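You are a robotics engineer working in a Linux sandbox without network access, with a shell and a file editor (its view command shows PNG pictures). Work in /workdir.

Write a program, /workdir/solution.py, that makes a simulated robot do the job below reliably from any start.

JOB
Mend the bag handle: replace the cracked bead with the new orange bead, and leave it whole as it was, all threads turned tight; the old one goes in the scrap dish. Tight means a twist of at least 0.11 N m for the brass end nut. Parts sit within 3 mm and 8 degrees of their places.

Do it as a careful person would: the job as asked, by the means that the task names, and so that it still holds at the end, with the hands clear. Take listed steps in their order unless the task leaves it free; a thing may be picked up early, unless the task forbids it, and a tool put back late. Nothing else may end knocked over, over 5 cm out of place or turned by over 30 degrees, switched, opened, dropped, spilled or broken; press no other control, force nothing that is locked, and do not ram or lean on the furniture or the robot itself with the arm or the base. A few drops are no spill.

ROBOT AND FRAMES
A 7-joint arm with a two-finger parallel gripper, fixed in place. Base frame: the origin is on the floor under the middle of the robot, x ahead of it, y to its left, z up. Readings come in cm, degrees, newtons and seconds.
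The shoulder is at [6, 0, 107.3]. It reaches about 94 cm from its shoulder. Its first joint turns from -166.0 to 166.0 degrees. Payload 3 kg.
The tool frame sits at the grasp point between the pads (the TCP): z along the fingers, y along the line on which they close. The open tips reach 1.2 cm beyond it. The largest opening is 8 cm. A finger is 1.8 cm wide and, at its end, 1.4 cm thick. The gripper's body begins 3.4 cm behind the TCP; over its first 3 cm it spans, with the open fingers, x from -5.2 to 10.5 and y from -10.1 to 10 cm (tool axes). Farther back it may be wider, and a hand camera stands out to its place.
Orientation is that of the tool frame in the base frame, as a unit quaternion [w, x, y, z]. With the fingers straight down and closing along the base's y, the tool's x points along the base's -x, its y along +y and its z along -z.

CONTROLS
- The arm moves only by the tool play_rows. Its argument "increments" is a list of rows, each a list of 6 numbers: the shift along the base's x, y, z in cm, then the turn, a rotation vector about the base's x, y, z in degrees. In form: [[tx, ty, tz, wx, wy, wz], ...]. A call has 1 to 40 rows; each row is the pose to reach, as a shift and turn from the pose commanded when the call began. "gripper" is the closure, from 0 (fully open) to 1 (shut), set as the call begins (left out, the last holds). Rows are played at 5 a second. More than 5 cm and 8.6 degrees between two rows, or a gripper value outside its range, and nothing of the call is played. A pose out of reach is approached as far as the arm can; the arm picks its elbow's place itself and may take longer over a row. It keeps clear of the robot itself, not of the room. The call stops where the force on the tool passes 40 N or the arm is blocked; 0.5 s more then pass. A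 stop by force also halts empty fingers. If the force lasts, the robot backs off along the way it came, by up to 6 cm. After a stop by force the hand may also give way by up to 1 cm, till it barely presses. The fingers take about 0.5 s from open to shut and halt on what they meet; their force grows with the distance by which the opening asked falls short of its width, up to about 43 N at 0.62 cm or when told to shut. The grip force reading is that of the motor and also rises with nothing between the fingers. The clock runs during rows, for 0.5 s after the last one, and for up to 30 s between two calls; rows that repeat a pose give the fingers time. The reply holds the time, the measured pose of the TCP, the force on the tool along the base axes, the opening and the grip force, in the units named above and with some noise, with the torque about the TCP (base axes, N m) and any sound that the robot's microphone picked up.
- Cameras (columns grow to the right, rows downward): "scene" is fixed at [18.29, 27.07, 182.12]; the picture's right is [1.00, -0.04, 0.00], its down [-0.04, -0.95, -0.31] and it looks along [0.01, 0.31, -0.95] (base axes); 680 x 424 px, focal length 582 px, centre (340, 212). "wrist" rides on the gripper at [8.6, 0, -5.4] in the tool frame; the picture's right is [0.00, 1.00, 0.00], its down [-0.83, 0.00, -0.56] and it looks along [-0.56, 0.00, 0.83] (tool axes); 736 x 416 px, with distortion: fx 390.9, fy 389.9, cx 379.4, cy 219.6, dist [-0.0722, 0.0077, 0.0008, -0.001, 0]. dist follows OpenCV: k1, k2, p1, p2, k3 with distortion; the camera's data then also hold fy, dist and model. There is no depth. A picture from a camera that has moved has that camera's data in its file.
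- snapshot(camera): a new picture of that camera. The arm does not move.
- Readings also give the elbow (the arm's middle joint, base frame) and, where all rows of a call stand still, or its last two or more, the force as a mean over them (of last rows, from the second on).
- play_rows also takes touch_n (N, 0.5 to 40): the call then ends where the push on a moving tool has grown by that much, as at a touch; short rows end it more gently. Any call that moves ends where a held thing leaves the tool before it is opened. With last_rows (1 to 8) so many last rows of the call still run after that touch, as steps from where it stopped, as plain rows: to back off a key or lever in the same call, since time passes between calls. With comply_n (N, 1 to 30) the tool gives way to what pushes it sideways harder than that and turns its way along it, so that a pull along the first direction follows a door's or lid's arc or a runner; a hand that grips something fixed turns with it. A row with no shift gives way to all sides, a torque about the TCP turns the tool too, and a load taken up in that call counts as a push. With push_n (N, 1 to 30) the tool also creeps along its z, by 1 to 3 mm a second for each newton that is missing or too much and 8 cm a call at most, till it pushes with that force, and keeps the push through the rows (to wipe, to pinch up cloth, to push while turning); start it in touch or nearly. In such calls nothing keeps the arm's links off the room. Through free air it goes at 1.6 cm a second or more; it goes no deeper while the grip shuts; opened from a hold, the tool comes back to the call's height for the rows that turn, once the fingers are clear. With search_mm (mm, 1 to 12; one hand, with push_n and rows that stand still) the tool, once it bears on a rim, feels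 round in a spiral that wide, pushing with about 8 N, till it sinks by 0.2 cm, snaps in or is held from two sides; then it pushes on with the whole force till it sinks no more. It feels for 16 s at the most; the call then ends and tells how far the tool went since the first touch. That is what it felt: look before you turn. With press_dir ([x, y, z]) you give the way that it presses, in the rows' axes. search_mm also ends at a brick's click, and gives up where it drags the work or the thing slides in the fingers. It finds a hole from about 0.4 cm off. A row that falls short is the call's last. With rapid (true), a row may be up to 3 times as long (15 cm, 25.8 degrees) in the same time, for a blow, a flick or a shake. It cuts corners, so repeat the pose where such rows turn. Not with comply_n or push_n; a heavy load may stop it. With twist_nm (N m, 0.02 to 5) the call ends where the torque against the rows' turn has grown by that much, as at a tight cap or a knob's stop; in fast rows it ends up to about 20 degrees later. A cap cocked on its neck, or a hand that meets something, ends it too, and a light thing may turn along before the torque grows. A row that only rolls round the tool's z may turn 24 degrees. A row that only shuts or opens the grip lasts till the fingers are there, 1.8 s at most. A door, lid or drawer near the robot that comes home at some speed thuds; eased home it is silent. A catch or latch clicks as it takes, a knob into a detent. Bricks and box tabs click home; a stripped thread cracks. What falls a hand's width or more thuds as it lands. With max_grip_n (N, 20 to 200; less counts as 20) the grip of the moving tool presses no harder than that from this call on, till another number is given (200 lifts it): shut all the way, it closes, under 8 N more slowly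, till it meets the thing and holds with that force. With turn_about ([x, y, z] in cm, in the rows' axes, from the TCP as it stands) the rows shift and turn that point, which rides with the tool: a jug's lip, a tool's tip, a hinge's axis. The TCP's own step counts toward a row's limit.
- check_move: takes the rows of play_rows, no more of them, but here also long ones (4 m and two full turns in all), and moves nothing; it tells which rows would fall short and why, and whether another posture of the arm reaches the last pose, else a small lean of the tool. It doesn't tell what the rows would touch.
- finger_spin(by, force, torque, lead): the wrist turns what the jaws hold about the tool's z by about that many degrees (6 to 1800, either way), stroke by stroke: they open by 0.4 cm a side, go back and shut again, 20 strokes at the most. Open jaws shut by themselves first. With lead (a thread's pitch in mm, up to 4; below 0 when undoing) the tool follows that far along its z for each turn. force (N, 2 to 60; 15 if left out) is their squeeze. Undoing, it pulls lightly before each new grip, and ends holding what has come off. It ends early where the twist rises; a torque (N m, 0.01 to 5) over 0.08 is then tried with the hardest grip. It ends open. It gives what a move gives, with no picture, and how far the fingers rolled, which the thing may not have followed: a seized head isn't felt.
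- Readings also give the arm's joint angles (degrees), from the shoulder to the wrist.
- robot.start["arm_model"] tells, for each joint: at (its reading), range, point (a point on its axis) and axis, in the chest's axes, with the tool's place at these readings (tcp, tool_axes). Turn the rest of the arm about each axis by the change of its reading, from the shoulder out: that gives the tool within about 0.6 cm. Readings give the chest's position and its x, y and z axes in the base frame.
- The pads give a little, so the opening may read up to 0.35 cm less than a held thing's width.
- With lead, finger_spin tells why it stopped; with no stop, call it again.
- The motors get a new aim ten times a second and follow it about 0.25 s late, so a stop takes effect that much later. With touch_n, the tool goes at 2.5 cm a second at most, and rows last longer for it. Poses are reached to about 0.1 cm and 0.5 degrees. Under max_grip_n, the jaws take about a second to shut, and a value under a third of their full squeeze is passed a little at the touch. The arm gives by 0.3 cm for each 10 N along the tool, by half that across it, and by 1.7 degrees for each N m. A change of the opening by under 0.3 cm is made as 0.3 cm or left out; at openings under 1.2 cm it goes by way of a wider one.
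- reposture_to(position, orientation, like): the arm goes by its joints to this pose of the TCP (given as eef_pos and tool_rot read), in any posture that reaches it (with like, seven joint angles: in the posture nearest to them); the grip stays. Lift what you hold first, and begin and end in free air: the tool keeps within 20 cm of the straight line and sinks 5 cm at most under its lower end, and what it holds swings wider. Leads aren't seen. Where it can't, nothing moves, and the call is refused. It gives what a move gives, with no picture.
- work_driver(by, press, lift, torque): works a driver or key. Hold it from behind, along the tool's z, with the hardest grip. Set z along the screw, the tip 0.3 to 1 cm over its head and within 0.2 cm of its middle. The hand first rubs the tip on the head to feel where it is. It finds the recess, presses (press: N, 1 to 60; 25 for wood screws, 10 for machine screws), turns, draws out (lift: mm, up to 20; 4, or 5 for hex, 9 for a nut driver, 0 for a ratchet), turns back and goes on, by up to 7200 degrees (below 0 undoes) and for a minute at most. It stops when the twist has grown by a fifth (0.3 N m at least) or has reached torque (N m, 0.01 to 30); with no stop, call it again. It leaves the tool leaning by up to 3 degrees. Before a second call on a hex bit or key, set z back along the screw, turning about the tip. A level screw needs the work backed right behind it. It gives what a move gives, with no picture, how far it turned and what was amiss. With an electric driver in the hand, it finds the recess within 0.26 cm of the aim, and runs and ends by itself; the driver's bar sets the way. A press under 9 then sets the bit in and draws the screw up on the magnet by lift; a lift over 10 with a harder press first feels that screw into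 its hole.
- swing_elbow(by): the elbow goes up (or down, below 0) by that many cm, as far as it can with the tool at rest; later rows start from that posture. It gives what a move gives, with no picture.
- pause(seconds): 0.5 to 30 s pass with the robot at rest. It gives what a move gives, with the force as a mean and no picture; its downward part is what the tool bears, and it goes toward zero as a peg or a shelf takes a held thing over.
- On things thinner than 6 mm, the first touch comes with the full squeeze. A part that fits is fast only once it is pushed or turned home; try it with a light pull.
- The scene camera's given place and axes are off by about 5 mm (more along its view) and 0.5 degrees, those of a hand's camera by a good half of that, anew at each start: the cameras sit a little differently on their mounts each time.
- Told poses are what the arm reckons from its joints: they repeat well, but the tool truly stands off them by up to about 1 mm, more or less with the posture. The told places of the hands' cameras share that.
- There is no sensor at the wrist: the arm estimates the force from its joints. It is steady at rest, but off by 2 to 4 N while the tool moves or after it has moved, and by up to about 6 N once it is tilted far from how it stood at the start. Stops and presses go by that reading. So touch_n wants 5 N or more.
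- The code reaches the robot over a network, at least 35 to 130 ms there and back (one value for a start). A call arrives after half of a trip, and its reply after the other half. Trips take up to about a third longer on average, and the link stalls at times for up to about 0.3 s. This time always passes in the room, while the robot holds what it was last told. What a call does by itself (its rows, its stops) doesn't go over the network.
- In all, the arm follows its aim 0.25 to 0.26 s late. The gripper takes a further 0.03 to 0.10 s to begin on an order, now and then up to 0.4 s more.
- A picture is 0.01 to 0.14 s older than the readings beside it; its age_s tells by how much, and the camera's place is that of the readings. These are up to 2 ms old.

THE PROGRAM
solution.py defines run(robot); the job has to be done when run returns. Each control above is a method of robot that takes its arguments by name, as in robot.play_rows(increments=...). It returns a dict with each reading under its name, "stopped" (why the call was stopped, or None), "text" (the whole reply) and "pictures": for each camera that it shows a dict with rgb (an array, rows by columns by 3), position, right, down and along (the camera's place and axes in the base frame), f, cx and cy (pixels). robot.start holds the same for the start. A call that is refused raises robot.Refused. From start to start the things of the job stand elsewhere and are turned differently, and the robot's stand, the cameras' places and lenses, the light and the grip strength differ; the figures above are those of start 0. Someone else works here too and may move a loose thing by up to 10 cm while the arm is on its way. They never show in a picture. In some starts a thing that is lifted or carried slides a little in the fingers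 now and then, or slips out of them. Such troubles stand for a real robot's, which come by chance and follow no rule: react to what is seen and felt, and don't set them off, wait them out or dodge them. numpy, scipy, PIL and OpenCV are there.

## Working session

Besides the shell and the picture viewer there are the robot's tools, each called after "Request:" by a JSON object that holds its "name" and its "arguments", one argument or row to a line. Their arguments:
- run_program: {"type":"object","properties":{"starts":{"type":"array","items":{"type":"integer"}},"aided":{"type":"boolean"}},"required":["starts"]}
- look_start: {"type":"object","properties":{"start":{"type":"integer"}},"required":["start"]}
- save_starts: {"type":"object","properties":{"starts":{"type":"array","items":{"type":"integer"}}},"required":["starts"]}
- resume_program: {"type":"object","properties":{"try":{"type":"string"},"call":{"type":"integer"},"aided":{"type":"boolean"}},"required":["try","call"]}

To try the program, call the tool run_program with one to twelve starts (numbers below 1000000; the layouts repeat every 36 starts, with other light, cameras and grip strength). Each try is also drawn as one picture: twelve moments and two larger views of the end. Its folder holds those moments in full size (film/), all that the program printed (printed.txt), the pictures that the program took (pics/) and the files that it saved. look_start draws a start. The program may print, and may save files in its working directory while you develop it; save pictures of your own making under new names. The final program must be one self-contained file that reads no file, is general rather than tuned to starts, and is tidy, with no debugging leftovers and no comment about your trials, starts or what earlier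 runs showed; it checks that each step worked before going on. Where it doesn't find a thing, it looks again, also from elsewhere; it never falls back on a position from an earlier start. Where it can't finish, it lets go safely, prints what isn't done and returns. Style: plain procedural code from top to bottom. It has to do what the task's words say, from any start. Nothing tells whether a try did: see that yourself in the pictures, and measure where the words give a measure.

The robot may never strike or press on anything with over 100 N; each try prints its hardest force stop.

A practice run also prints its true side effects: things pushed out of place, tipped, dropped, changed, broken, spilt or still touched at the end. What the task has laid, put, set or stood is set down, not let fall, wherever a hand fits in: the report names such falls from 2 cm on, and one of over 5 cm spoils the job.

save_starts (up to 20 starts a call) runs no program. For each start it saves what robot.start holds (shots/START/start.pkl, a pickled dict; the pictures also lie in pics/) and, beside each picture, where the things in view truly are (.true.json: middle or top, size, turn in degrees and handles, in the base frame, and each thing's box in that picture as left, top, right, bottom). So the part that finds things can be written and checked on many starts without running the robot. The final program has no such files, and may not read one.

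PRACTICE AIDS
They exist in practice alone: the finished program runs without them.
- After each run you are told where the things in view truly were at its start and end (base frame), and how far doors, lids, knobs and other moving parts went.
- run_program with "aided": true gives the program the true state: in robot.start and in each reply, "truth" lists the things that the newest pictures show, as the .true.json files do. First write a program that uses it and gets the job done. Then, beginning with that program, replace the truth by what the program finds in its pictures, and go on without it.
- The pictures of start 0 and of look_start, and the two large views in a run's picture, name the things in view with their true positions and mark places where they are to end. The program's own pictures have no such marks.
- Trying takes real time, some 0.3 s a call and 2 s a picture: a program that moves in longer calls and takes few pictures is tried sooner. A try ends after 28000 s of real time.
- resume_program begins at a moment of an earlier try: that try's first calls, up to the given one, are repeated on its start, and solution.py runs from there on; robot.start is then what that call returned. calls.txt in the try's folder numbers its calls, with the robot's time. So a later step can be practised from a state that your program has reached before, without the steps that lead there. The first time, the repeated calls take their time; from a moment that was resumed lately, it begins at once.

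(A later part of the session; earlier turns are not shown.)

```bash
cd /workdir && wc -l dev/p*.py && cat mk.sh mkx.sh
```

```text
   443 dev/p1_head.py
   287 dev/p1_head_v0.py
   401 dev/p1_v2.py
   419 dev/p1_v3.py
   437 dev/p1_v4.py
   213 dev/p2_motion.py
   143 dev/p2_v1.py
   168 dev/p2_v2.py
   210 dev/p2_v4.py
   633 dev/p3_job.py
   398 dev/p3_v1.py
   442 dev/p3_v2.py
   544 dev/p3_v3.py
   594 dev/p3_v4.py
    97 dev/p4_debug.py
  5429 total
#!/bin/sh
# mk.sh [clean]: build solution.py
cd /workdir
if [ "$1" = clean ]; then cat dev/p1_head.py dev/p2_motion.py dev/p3_job.py > solution.py; else cat dev/p1_head.py dev/p2_motion.py dev/p3_job.py dev/p4_debug.py > solution.py; fi
python3 -c "import solution" && wc -l solution.py
#!/bin/sh
cd /workdir; cat dev/p1_head.py dev/p2_motion.py dev/p3_job.py dev/$1.py dev/p4_debug.py > solution.py; python3 -c "import solution"
```

```bash
cd /workdir && cat dev/p1_head.py
```

```text
"""Mend the bag handle: swap its cracked bead for the new orange one.

The nut and the two beads over the cracked one are parked in the tray, the cracked
bead is laid in the scrap dish, and the handle is built up again with the new bead.
Things are found by their colours and measured by fitting their outlines to pictures.

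Lengths are in cm and angles in degrees, in the robot's base frame. Two dicts go
through the job: `hand` holds the robot, its last readings and the part that it
grips; `site` holds where things were last seen.
"""
import cv2
import numpy as np
from scipy.optimize import least_squares
from scipy.spatial.transform import Rotation

UP = np.array([0.0, 0.0, 1.0])
STILL = [0.0] * 6                        # a row that moves nothing
SHOULDER = np.array([6.0, 0.0, 107.3])

# The workplace and the parts.
TABLE_Z = 74.0
FLOOR_Z = TABLE_Z + 0.5                  # inside the tray and the dish
BOXES = {"tray": {"size": (18.0, 13.0), "top": TABLE_Z + 1.1, "colour": "grey"},
         "dish": {"size": (11.0, 9.0), "top": TABLE_Z + 2.6, "colour": "red"}}
BEAD_R, BEAD_H, FACE_R, HOLE_R = 1.28, 2.2, 0.895, 0.263
NUT_R, NUT_H = 1.04, 1.4                 # the nut's round body
EYE_R, EYE_H, EYE_T = 0.79, 1.9, 0.37    # and the flat eye on top of it
STACK = ["cream", "green", "cracked", "green", "cream"]
STACK_Z = TABLE_Z + 4.3 + BEAD_H * np.arange(5)
NUT_Z = STACK_Z[-1] + (BEAD_H + NUT_H) / 2
ROD_TOP = STACK_Z[-1] + 2.0
PERCH_Z = ROD_TOP - 1.1 + BEAD_H / 2     # a bead that has caught on the rod's shoulder
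PITCH_MM, THREAD_TURNS = 0.8, 6
TIGHTENING_TURN = 31                     # what the nut takes beyond those turns to come tight
TIGHT_NM = (0.18, 0.15, 0.13)            # tried in turn till the grip holds; 0.11 is asked

# How the hand works.
CARRY_Z = ROD_TOP + 3.5                  # a held part clears the bare rod
SEARCH_Z = TABLE_Z + 31                  # the hand clears the leaflet
NEAR_REACH = 47                          # nearer in a leaning hand crowds the robot's body
TURNING_REACH = 73                       # farther out the arm is too straight to turn the hand
LEAN = 45                                # lets the rod pass the palm and shows the bead's hole
SQUEEZE = 0.75                           # empty fingers shut further would catch the rod
LEAN_RANGE = (-25, 48)                   # beyond it the hand would meet the table

# Colours as (log red/green, log green/blue) less the table's: middle, spread.
COLOURS = {
    "wood": ((0.0, 0.0), (0.08, 0.13)),
    "grey": ((-0.21, -0.34), (0.09, 0.11)),
    "red": ((0.65, -0.22), (0.28, 0.22)),
    "green": ((-0.75, -0.2), (0.36, 0.25)),
    "cream": ((-0.16, -0.16), (0.1, 0.12)),
    "orange": ((0.32, 0.9), (0.25, 0.45)),
    "cracked": ((0.18, 0.3), (0.17, 0.28)),
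    "nut": ((0.03, 0.6), (0.17, 0.42)),
}


class Setback(Exception):
    """A step did not work."""


# ---------------------------------------------------------------- geometry

def turn(vector):
    """The rotation matrix of a rotation vector."""
    return Rotation.from_rotvec(vector, degrees=True).as_matrix()


def turn_vector(matrix):
    return Rotation.from_matrix(matrix).as_rotvec(degrees=True)


def tipping(axis, target):
    """The smallest rotation that takes one unit vector to another."""
    pivot = np.cross(axis, target)
    sine = np.linalg.norm(pivot)
    return turn(pivot / (sine + 1e-12) * np.degrees(np.arctan2(sine, axis @ target)))


def heading(angle):
    return np.array([np.cos(np.radians(angle)), np.sin(np.radians(angle)), 0.0])


def bearing(place):
    """The direction from the shoulder to a place."""
    return np.degrees(np.arctan2(place[1] - SHOULDER[1], place[0] - SHOULDER[0]))


def angle_between(a, b):
    return np.degrees(np.arccos(np.clip(a @ b, -1, 1)))


def at_height(place, z):
    return np.array([place[0], place[1], z], float)


def apart(a, b):
    return np.hypot(a[0] - b[0], a[1] - b[1])


def rings(profile, count=48):
    """Points on a turned body, from (radius, height) pairs."""
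    a = np.linspace(0, 2 * np.pi, count, endpoint=False)
    return np.vstack([np.c_[r * np.cos(a), r * np.sin(a), np.full(count, h)] for r, h in profile])


def grid(middle, reach, step):
    """A square of places on the table, indexed by y and then x."""
    ticks = np.arange(-round(reach / step), round(reach / step) + 1) * step
    x, y = np.meshgrid(middle[0] + ticks, middle[1] + ticks)
    return np.dstack([x, y, np.full_like(x, TABLE_Z)])


def outside_box(name, place, angle, points):
    """How far points lie outside the rim of the tray or dish; below 0 inside it."""
    local = (points - place) @ turn(UP * angle)
    return (np.abs(local[..., :2]) - np.array(BOXES[name]["size"]) / 2).max(axis=-1)


# ---------------------------------------------------------------- pictures

def table_tone(tone):
    """The table's tone in a picture: of the common wood-like colours, the richest."""
    sample = tone[::3, ::3].reshape(-1, 3)
    counts, red, green = np.histogram2d(*sample[:, :2].T, [np.arange(-0.1, 0.6, 0.02),
                                                          np.arange(-0.1, 0.9, 0.02)])
    counts = cv2.GaussianBlur(counts, (0, 0), 1)
    common = (counts == cv2.dilate(counts, np.ones((5, 5)))) & (counts > len(sample) / 600)
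    peaks = [(red[i] + 0.01, green[j] + 0.01) for i, j in zip(*np.nonzero(common))]
    peaks = [(a, b) for a, b in peaks if 0.12 < a < 0.42 and 0.24 < b < 0.62]
    if not peaks:
        return np.array([0.26, 0.39, 5.0])
    near = (np.abs(sample[:, :2] - max(peaks, key=sum)) < (0.05, 0.08)).all(axis=1)
    return np.median(sample[near], axis=0)


def develop(raw, table=None):
    """A picture with its camera as a matrix and its colours relative to the table's."""
    rgb = np.asarray(raw["rgb"], np.float32)
    log = np.log(cv2.GaussianBlur(rgb, (0, 0), 0.8) + 8)
    tone = np.dstack([log[..., 0] - log[..., 1], log[..., 1] - log[..., 2], log[..., 1]])
    table = table_tone(tone) if table is None else table
    return {"rgb": rgb, "tone": (tone - table).astype(np.float32), "table": table,
            "place": np.array(raw["position"], float),
            "axes": np.array([raw["right"], raw["down"], raw["along"]], float),
            "focal": np.array([raw["f"], raw.get("fy", raw["f"])]),
            "centre": np.array([raw["cx"], raw["cy"]]),
            "dist": np.array(raw.get("dist", np.zeros(5)), float),
            "hidden": np.zeros(rgb.shape[:2], np.float32)}


def remounted(pic, mount):
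    """The picture with its camera shifted and turned in its own axes."""
    return dict(pic, place=pic["place"] + mount[:3] @ pic["axes"],
                axes=turn(mount[3:]) @ pic["axes"])


def project(pic, points):
    """The pixels of points; those far outside the view land outside the picture."""
    c = (points - pic["place"]) @ pic["axes"].T
    depth = np.maximum(c[..., 2], 0.1)
    x, y = np.clip(c[..., 0] / depth, -1.5, 1.5), np.clip(c[..., 1] / depth, -1.5, 1.5)
    k1, k2, p1, p2, k3 = pic["dist"]
    r2 = x * x + y * y
    bulge = 1 + r2 * (k1 + r2 * (k2 + r2 * k3))
    u = x * bulge + 2 * p1 * x * y + p2 * (r2 + 2 * x * x)
    v = y * bulge + 2 * p2 * x * y + p1 * (r2 + 2 * y * y)
    return np.stack([u, v], axis=-1) * pic["focal"] + pic["centre"]


def masked(pic, points):
    """The picture without what a convex body covers."""
    hull = cv2.convexHull(np.round(project(pic, points)).astype(np.int32))
    return dict(pic, hidden=cv2.fillConvexPoly(pic["hidden"].copy(), hull, 1.0))


def read(image, pixels, outside=0.0):
    """An image's values at a table of pixels."""
    return cv2.remap(image, pixels.astype(np.float32), None, cv2.INTER_LINEAR,
                     borderMode=cv2.BORDER_CONSTANT, borderValue=(outside,) * 3)


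def likeness(pic, colour):
    """How well each pixel has a colour, from 0 to 1."""
    middle, spread = COLOURS[colour]
    off = (pic["tone"][..., :2] - np.float32(middle)) / np.float32(spread)
    return (1 - pic["hidden"]) / (1 + (off ** 2).sum(axis=2) ** 2)


# ---------------------------------------------------------------- finding things roughly

def spot_handle(pic, middle, reach):
    """Where the beads' colours stand one above the other: (place, score)."""
    places = grid(middle, reach, min(0.3, reach / 30))
    toward = (pic["place"] - places) * (1, 1, 0)
    toward /= np.linalg.norm(toward, axis=2, keepdims=True) + 1e-6
    across = np.cross(toward, UP)
    maps = {colour: likeness(pic, colour) for colour in set(STACK)}

    def seen(colour, z, shift):
        return read(maps[colour], project(pic, places + shift + UP * (z - TABLE_Z)))

    score = sum(np.sqrt(seen(colour, z, 1.1 * toward)) for colour, z in zip(STACK, STACK_Z))
    score += sum(seen("green", TABLE_Z + 2.5, 1.3 * (toward + side * across)) for side in (-1, 1))
    for side in (-1, 1):
        score -= sum(seen("green", z, 2.2 * side * across) for z in STACK_Z[[2, 4]])
    wood = read(likeness(pic, "wood"), project(pic, places))
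    size = int(14 / (places[0, 1, 0] - places[0, 0, 0]))
    score = score / 7 * np.minimum(1, 3 * cv2.blur(wood, (size, size)))
    best = np.unravel_index(score.argmax(), score.shape)
    return places[best], score[best]


def match_box(pic, name, middle, reach, step, angles):
    """The best place and turn for the tray or dish among those given: (place, turn, score)."""
    box = BOXES[name]
    margin = np.hypot(*box["size"]) / 2 + 2
    places = grid(middle, reach + margin, step)
    low, high = project(pic, places), project(pic, places + UP * (box["top"] - TABLE_Z))
    like, wood = likeness(pic, box["colour"]), likeness(pic, "wood")
    inside = np.minimum(read(like, low), read(like, high))
    around = np.maximum(read(wood, low), read(wood, high))
    offsets = grid((0, 0), margin, step)
    far = np.linalg.norm(places[..., :2] - middle[:2], axis=2) > reach
    best = (middle, 0.0, -np.inf)
    for angle in angles:
        out = outside_box(name, 0, angle, offsets).astype(np.float32)
        core, body, halo = (np.clip(0.5 - (out - grown) / step, 0, 1) for grown in (-1.5, 0, 1.5))
        rim, ring = body - core, halo - body
        kernel = (rim / rim.sum() + body / body.sum()) / 2 - ring / ring.sum()
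        score = cv2.filter2D(inside - around, -1, kernel, borderType=cv2.BORDER_CONSTANT) / 2
        score[far] = -1
        peak = np.unravel_index(score.argmax(), score.shape)
        if score[peak] > best[2]:
            best = (places[peak], angle, score[peak])
    return best


def spot_box(pic, name, middle, reach):
    """Find the tray or the dish: (place, turn, score)."""
    place, angle, _ = match_box(pic, name, middle, reach, 0.6, range(0, 180, 10))
    return match_box(pic, name, place, 1.5, 0.2, angle + np.arange(-8, 9, 2))


def spot_parts(pic, colour, middle, reach):
    """The places of bead-sized patches of a colour, the clearest first."""
    step = 0.2
    places = grid(middle, reach + 2.6, step) + UP * 1.5
    like = read(likeness(pic, colour), project(pic, places))
    radius = np.linalg.norm(grid((0, 0), 2.6, step)[..., :2], axis=2)
    disc, ring = np.clip(1.5 - radius, 0, 0.5), (radius > 1.8) & (radius < 2.6)
    score = cv2.filter2D(like, -1, disc / disc.sum() - ring / ring.sum())
    peaks = (score == cv2.dilate(score, np.ones((13, 13)))) & (score > 0.15)
    peaks &= np.linalg.norm(places[..., :2] - middle[:2], axis=2) < reach
    return list(places[peaks][np.argsort(-score[peaks])])


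# ---------------------------------------------------------------- measuring outlines

# A shape is a list of convex outlines, front to back: a "solid" shows an edge and
# hides what is behind it, a "rim" only shows an edge and a "cover" only hides.
DIRECTIONS = rings([(1.0, 0.0)], 32)[:, :2]
BEAD_BODY = rings([(BEAD_R - (BEAD_R - FACE_R) * abs(t) ** 2.1, t * BEAD_H / 2)
                   for t in np.linspace(-1, 1, 15)])
NUT_BODY = rings([(NUT_R, -NUT_H / 2), (NUT_R, NUT_H / 2 - 0.28), (EYE_R, NUT_H / 2)])
NUT_FACE = rings([(EYE_R, NUT_H / 2)])
EYE_PROFILE = [(EYE_R, NUT_H / 2)] + [(x * EYE_R, NUT_H / 2 + EYE_H + (y - 1) * EYE_R)
                                      for x, y in DIRECTIONS[:9]]
EYE = np.array([(side * x, y, z) for x, z in EYE_PROFILE for side in (-1, 1)
                for y in (-EYE_T / 2, EYE_T / 2)])
EYE_SWEEP = rings(EYE_PROFILE)           # all that the eye may cover, however it is turned

# The two kinds of part, about the middles of their bodies. The grasp is where that
# middle sits in the tool frame; the lean is the tool's, give or take the slack.
BEAD = {"shape": [(rings([(HOLE_R, BEAD_H / 2)]), "rim"), (rings([(FACE_R, BEAD_H / 2)]), "rim"),
                  (BEAD_BODY, "solid")],
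        "lying": [(BEAD_BODY, "solid")], "radius": BEAD_R, "height": BEAD_H, "opening": 3.4,
        "grasp": np.array([-0.3, 0.0, 0.6]), "lean": LEAN, "slack": 14}
NUT = {"shape": [(EYE_SWEEP, "cover"), (NUT_BODY, "solid")],
       "lying": [(NUT_BODY, "solid"), (EYE_SWEEP, "solid")],
       "radius": NUT_R, "height": NUT_H, "opening": 2.9,
       "grasp": np.array([0.0, 0.0, 0.83]), "lean": 0, "slack": 6}


def part_of(name):
    return NUT if name == "nut" else BEAD


def posed(shape, place, axis=UP):
    return [(points @ tipping(UP, axis).T + place, kind) for points, kind in shape]


def stack_shape(place, count, nut=False):
    """The lowest beads of the handle, and its nut."""
    shape = [(points + UP * NUT_Z, "cover") for points in (EYE_SWEEP, NUT_BODY) if nut]
    shape += [(BEAD_BODY + UP * z, "solid") for z in STACK_Z[:count][::-1]]
    return posed(shape, place - UP * TABLE_Z)


def find_edges(pic, pixels, normals, reach):
    """How far along their normals the edges near these pixels lie, and how sharp they are."""
    steps = np.arange(-reach - 1.5, reach + 1.75, 0.5)
    line = pixels[:, None] + steps[:, None] * normals[:, None]
    along = normals[:, None, ::-1] * (1, -1)
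    colour = sum(read(pic["rgb"], line + k * along) for k in (-1, 0, 1)) / 3
    slope = np.linalg.norm(colour[:, 4:] - colour[:, :-4], axis=2)
    steps = steps[2:-2]
    peak = (slope[:, 1:-1] >= slope[:, :-2]) & (slope[:, 1:-1] > slope[:, 2:])
    merit = np.sqrt(slope[:, 1:-1]) * peak * np.exp(-0.5 * (steps[1:-1] / reach) ** 2)
    rows, best = np.arange(len(pixels)), merit.argmax(axis=1) + 1
    before, here, after = (slope[rows, best + k] for k in (-1, 0, 1))
    fine = 0.25 * (after - before) / np.maximum(2 * here - before - after, 1e-3)
    return steps[best] + np.clip(fine, -0.5, 0.5), here * (merit.max(axis=1) > 0)


def stations(pixels):
    """Evenly spaced marks round the hull of some pixels: (corner pairs, shares, normals)."""
    hull = cv2.convexHull(pixels.astype(np.float32), returnPoints=False)[:, 0]
    pairs = np.c_[hull, np.roll(hull, -1)]
    sides = pixels[pairs[:, 1]] - pixels[pairs[:, 0]]
    lengths = np.linalg.norm(sides, axis=1) + 1e-9
    ends = np.cumsum(lengths)
    marks = np.linspace(0, ends[-1], int(np.clip(ends[-1] / 3, 12, 80)), endpoint=False)
    side = np.searchsorted(ends, marks)
    rest = (ends[side] - marks) / lengths[side]
    return pairs[side], np.c_[rest, 1 - rest], sides[side, ::-1] * (1, -1) / lengths[side, None]


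def mark_pixels(pic, points, pairs, shares):
    return (project(pic, points[pairs]) * shares[..., None]).sum(axis=1)


def trace(views, reach):
    """Match the visible parts of outlines with edges.

    A view is a picture and a shape. Gives each outline's marks, and for all
    the marks together the offsets of their edges and the weights.
    """
    marks, offsets, weights = [], [[0.0]], [[0.0]]
    for pic, shape in views:
        covers = []
        for points, kind in shape:
            pairs, shares, normals = stations(project(pic, points))
            pixels = mark_pixels(pic, points, pairs, shares)
            keep = read(pic["hidden"], pixels[None], 1.0)[0] < 0.5
            keep &= ((pixels > 5) & (pixels < np.array(pic["hidden"].shape[::-1]) - 6)).all(axis=1)
            keep &= kind != "cover"
            for cover in covers:
                keep &= (pixels @ DIRECTIONS.T - cover).max(axis=1) > 2
            if kind != "rim":
                covers.append((pixels @ DIRECTIONS.T).max(axis=0))
            marks.append((pairs[keep], shares[keep], normals[keep]))
            if keep.any():
                offset, sharp = find_edges(pic, pixels[keep], normals[keep], reach)
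                offsets.append(offset)
                weights.append(sharp ** 2 / (sharp ** 2 + 15 ** 2))
    return marks, np.concatenate(offsets), np.concatenate(weights)


def along_normals(views, marks):
    outlines = [(pic, points) for pic, shape in views for points, _ in shape]
    return np.concatenate([[0.0]] + [(mark_pixels(pic, points, pairs, shares) * normals).sum(axis=1)
                                     for (pic, points), (pairs, shares, normals)
                                     in zip(outlines, marks)])


def fit(model, start, prior, spread, reaches=(6, 4, 3, 2, 2)):
    """Adjust a model's numbers till its outlines lie on edges: (numbers, share that does)."""
    x, spread = np.array(start, float), np.array(spread, float)
    for reach in reaches:
        views = model(x)
        marks, offsets, weights = trace(views, reach)
        here = along_normals(views, marks)
        slopes = np.column_stack([along_normals(model(x + 0.01 * step), marks) - here
                                  for step in np.diag(spread)]) / 0.01
        step = np.zeros(len(x))
        for _ in range(8):
            miss = offsets - slopes @ step
            pull = slopes.T * weights / (1 + (miss / (0.35 * reach)) ** 2) ** 2
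            step = np.linalg.solve(pull @ slopes + np.eye(len(x)),
                                   pull @ offsets + (prior - x) / spread)
        x += step * spread
    return x, (weights * (np.abs(miss) < 1)).sum() / max(len(miss), 16)


def settle(model, prior, spread, scatter):
    """The best fit from the prior and from places round it; the first two numbers are x and y."""
    shifts = np.vstack([np.zeros(3)] + [rings([(radius, 0)], 6 * (1 + i))
                                        for i, radius in enumerate(scatter)])
    starts = prior + np.pad(shifts[:, :2], ((0, 0), (0, len(prior) - 2)))
    return max((fit(model, start, prior, spread) for start in starts), key=lambda f: f[1])


def measure_stack(pic, place, count, nut=False, scatter=(0.15,)):
    """Where the handle stands in one picture: (place, share of its outline seen)."""
    x, share = settle(lambda x: [(pic, stack_shape(at_height(x, place[2]), count, nut))],
                      place[:2], [1, 1], scatter)
    return at_height(x, place[2]), share


def measure_part(pic, shape, place, axis, spread, scatter=(0.25,)):
    """Where a part is and how it leans: (place, axis, share of its outline seen).

    The spread tells how far off the guess may be: sideways, in height and in degrees.
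    """
    def leaning(x):
        return tipping(UP, axis) @ turn([x[3], x[4], 0]) @ UP

    x, share = settle(lambda x: [(pic, posed(shape, x[:3], leaning(x)))],
                      np.r_[place, 0, 0], np.array(spread)[[0, 0, 1, 2, 2]], scatter)
    return x[:3], leaning(x), share


def measure_eye(pics, place):
    """The direction of an upright nut's eye, give or take half a turn."""
    def share(angle):
        shape = [(EYE @ turn(UP * angle).T, "solid"), (NUT_FACE, "rim"), (NUT_BODY, "solid")]
        return sum(measure_part(pic, shape, place, UP, (0.1, 0.03, 0.1), ())[2] for pic in pics)

    angles = max(range(0, 180, 10), key=share) + np.arange(-12, 13, 3)
    shares = np.array([share(angle) for angle in angles])
    return np.average(angles, weights=(shares / shares.max()) ** 30)


def calibrate(pics, place):
    """From several views of the whole handle: (its place, the camera's mount, share seen)."""
    prior = np.r_[place, np.zeros(6)]
    spread = np.array([1, 1, 0.03, 0.3, 0.3, 0.3, 0.4, 0.4, 0.4])
    rod = np.outer(STACK_Z[2:] - TABLE_Z, UP)
    seen = [project(pic, measure_stack(pic, place, 5, True, (0.4, 0.8, 1.2))[0] + rod)
            for pic in pics]

    def misses(x):
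        shown = [project(remounted(pic, x[3:]), x[:3] + rod) for pic in pics]
        return np.r_[np.ravel(np.subtract(shown, seen)) / 3, (x - prior) / spread]

    def model(x):
        return [(remounted(pic, x[3:]), stack_shape(x[:3], 5, nut=True)) for pic in pics]

    start = least_squares(misses, prior, loss="soft_l1").x
    x, share = fit(model, start, prior, spread, (10, 8, 6, 4, 3, 2, 2))
    return x[:3], x[3:], share
```

```bash
cd /workdir && cat dev/p2_motion.py
```

```text
# ---------------------------------------------------------------- the hand

def upward(lean):
    """The upward direction, seen from a tool whose fingers lean out toward its camera's side."""
    return np.array([np.sin(np.radians(lean)), 0.0, -np.cos(np.radians(lean))])


def tool_axes(place, swing, up):
    """The tool's axes with its direction `up` upright and its camera `swing` degrees
    round from the outward direction at a place."""
    ahead = heading(bearing(place) + swing)
    return np.column_stack([ahead, np.cross(ahead, UP), -UP]) @ tipping(up, -UP)


def facing(axes, near):
    """The direction of the camera's side of the tool, within half a turn of an angle."""
    return near + (np.degrees(np.arctan2(axes[0, 1], -axes[1, 1])) - near + 180) % 360 - 180


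def finger_points(gap, side):
    return np.array([(x, side * (gap / 2 + y), z) for x in (-0.95, 0.0, 0.95)
                     for z, thick in ((1.2, 1.45), (0.0, 1.7), (-1.5, 2.5), (-3.4, 3.4))
                     for y in (0.0, thick / 2, thick)])


def hand_points(gap):
    """Points on the outside of the hand and wrist, in the tool frame."""
    section = ((0, -3.4), (2, -3.4), (3.2, -5.6), (3.2, -8), (3.2, -10.5))
    body = [(side * x, y, z) for x, z in section for side in (-1, 1)
            for y in np.linspace(-10, 10, 21)]
    bracket = [(x, y, z) for x, z in ((-5.4, -6.5), (-5.4, -4.6), (-4.3, -4.6), (-3.2, -4.6))
               for y in np.linspace(-2.5, 2.5, 6)]
    camera = [(x, y, z) for x, z in ((7.5, -3.8), (9, -3.8), (10.5, -4.5), (10.5, -8))
              for y in np.linspace(-3, 3, 5)]
    wrist = rings([(6.0, z) for z in range(-25, -10, 2)], 16)
    return np.vstack([finger_points(gap, -1), finger_points(gap, 1), body, bracket, camera, wrist])


def note(hand, reply):
    """Keep the readings of a reply, and tell why the call was stopped."""
    w, x, y, z = reply["tool_rot"]
    hand.update(place=np.array(reply["eef_pos"], float), gap=reply["finger_gap"],
                axes=Rotation.from_quat([x, y, z, w]).as_matrix(), joints=reply["joint angles"])
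    return reply["stopped"]


def path(hand, place, axes, pace):
    """Rows along a line to a pose, rolling the way round that the last joint allows."""
    roll = (facing(axes, bearing(place) - 135)
            - facing(hand["axes"], bearing(hand["place"]) - 180 - hand["joints"][6]))
    lean = turn_vector(turn(-roll * UP) @ axes @ hand["axes"].T)
    shift = place - hand["place"]
    count = 1 + int(max(np.linalg.norm(shift) / pace, (abs(roll) + np.linalg.norm(lean)) / 8))
    return [[*(s * shift), *turn_vector(turn(s * roll * UP) @ turn(s * lean))]
            for s in np.arange(1, count + 1) / count]


def fills_gap(hand, name):
    return 0.2 - SQUEEZE < hand["gap"] - 2 * part_of(name)["radius"] < 0.2


def play(hand, rows, **options):
    """Play some rows, and tell why they were stopped."""
    reply = hand["robot"].play_rows(increments=rows, **options)
    stopped = note(hand, reply)
    if hand["held"] and not fills_gap(hand, hand["held"]["name"]):
        hand.update(held=None, dropped=at_height(hand["place"], TABLE_Z))
        raise Setback("the part slipped out of the fingers")
    if "out of reach" in reply["text"]:
        raise Setback("the arm fell short of a pose")
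    return stopped


def move(hand, place, axes=None, pace=3.0, **options):
    """Move the tool along a line. Tells whether it got there without a touch."""
    axes = hand["axes"] if axes is None else axes
    while True:
        rows = path(hand, place, axes, pace)
        last = len(rows) < 20
        stopped = play(hand, rows + rows[-1:] if last else rows[:18], **options)
        if stopped and "touch_n" not in options:
            raise Setback(f"the arm was stopped: {stopped}")
        if stopped or last:
            return not stopped


def rise(hand, z=CARRY_Z):
    if hand["place"][2] < z - 0.5:
        move(hand, at_height(hand["place"], z), pace=2.0)


def raise_elbow(hand):
    """With its elbow at the top the arm reaches farthest."""
    note(hand, hand["robot"].swing_elbow(by=20))


def unwind(hand):
    """Take an arm that has wound itself up back to its usual posture."""
    robot, joints = hand["robot"], hand["joints"]
    if abs(joints[2]) > 60 or abs(joints[4]) > 135 or joints[5] < 0:
        note(hand, robot.play_rows(increments=path(hand, at_height(hand["place"], SEARCH_Z),
                                                   hand["axes"], 2.0)))
        ahead = bearing(hand["place"])
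        home = at_height(SHOULDER + 50 * heading(ahead), SEARCH_Z + 5)
        x, y, z, w = Rotation.from_matrix(tool_axes(home, -180, upward(0))).as_quat()
        note(hand, robot.reposture_to(position=list(home), orientation=[w, x, y, z],
                                      like=[ahead, 0, 0, 115, 0, 65, 0]))


def drawn_in(place):
    """The nearest place at which the arm can turn the hand freely."""
    return place - max(0, apart(place, SHOULDER) - TURNING_REACH) * heading(bearing(place))


def travel(hand, place, axes):
    """Go to a pose by way of the free air over the table."""
    above = at_height(place, max(place[2], CARRY_Z))
    rise(hand)
    if np.linalg.norm(turn_vector(axes @ hand["axes"].T)) > 15:
        if apart(hand["place"], SHOULDER) > TURNING_REACH + 1:
            move(hand, drawn_in(hand["place"]))
        if apart(place, SHOULDER) > TURNING_REACH + 1:
            move(hand, drawn_in(above), axes)
            raise_elbow(hand)
    move(hand, above, axes)
    if above[2] > place[2] and not move(hand, place, axes, pace=1.0, touch_n=12):
        raise Setback("the hand met something on its way down")


def set_gap(hand, gap):
    """Open the fingers to a width."""
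    hand["held"] = None
    play(hand, [STILL] * 2, gripper=1 - gap / 8)


def hold(hand, name, place, axis):
    """Note how a part sits in the hand."""
    hand["held"] = {"name": name, "at": (place - hand["place"]) @ hand["axes"],
                    "axis": axis @ hand["axes"]}


def grip(hand, name, place, axis=UP):
    """Shut the fingers on a part."""
    part = part_of(name)
    play(hand, [STILL] * 3, gripper=1 - (2 * part["radius"] - SQUEEZE) / 8, max_grip_n=25)
    if not fills_gap(hand, name):
        set_gap(hand, part["opening"])
        raise Setback(f"the fingers missed the {name} part")
    hold(hand, name, place, -axis if part is BEAD and axis @ hand["axes"][:, 2] > 0 else axis)


def held_pose(hand):
    return hand["place"] + hand["axes"] @ hand["held"]["at"], hand["axes"] @ hand["held"]["axis"]


def without_held(hand, pic):
    """The picture without the part that the hand holds."""
    if not hand["held"]:
        return pic
    shape = posed(part_of(hand["held"]["name"])["shape"], *held_pose(hand))
    points = np.vstack([outline for outline, _ in shape])
    return masked(pic, 1.15 * points - 0.15 * points.mean(axis=0))


def sight_held(hand, pic):
    """Measure how the held part sits between the fingers, where the picture tells."""
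    name = hand["held"]["name"]
    spread = (0.2, 0.2, 3) if name == "nut" else (0.3, 0.3, 8)
    place, axis, share = measure_part(pic, part_of(name)["shape"], *held_pose(hand), spread)
    if share > 0.4:
        hold(hand, name, place, axis)


def check_grasp(hand):
    """Make sure that the held part sits as it must for work on the rod."""
    held = hand["held"]
    part = part_of(held["name"])
    if (np.linalg.norm(held["at"] - part["grasp"]) > 0.5
            or angle_between(held["axis"], upward(part["lean"])) > part["slack"]):
        raise Setback(f"the {held['name']} part needs a new grip")


def look(hand):
    """A picture from the hand's camera, without the fingers."""
    raw = hand["robot"].snapshot(camera="wrist")["pictures"]["wrist"]
    pic = remounted(develop(raw, hand["table"]), hand["mount"])
    for side in (-1, 1):
        pic = masked(pic, finger_points(hand["gap"], side) @ hand["axes"].T + hand["place"])
    return pic


def look_scene(hand):
    return develop(hand["robot"].snapshot(camera="scene")["pictures"]["scene"])


def look_at(hand, place, axes, z):
    """Take a picture, from a height, that has a place on the table near its middle."""
    camera, ray = axes @ (8.6, 0.0, -5.4), axes @ (-0.56, 0.0, 0.83)
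    spot = place + ray * (z + camera[2] - place[2]) / ray[2] - camera
    travel(hand, spot + max(0, NEAR_REACH - apart(spot, SHOULDER)) * heading(bearing(spot)), axes)
    return look(hand)


def in_reach(hand, place, axes):
    """Whether the arm gets to a pose without its wrist passing through straight."""
    fingers = axes[:, 2] @ turn(UP * bearing(place))
    if fingers[0] > 0.12 and abs(fingers[1]) < 0.28:
        return False
    rows = path(hand, at_height(place, CARRY_Z), axes, 5.0)
    rows = rows[::-8][::-1] + [[*(place - hand["place"]), *rows[-1][3:]]]
    return "fall short" not in hand["robot"].check_move(increments=rows)["text"]
```

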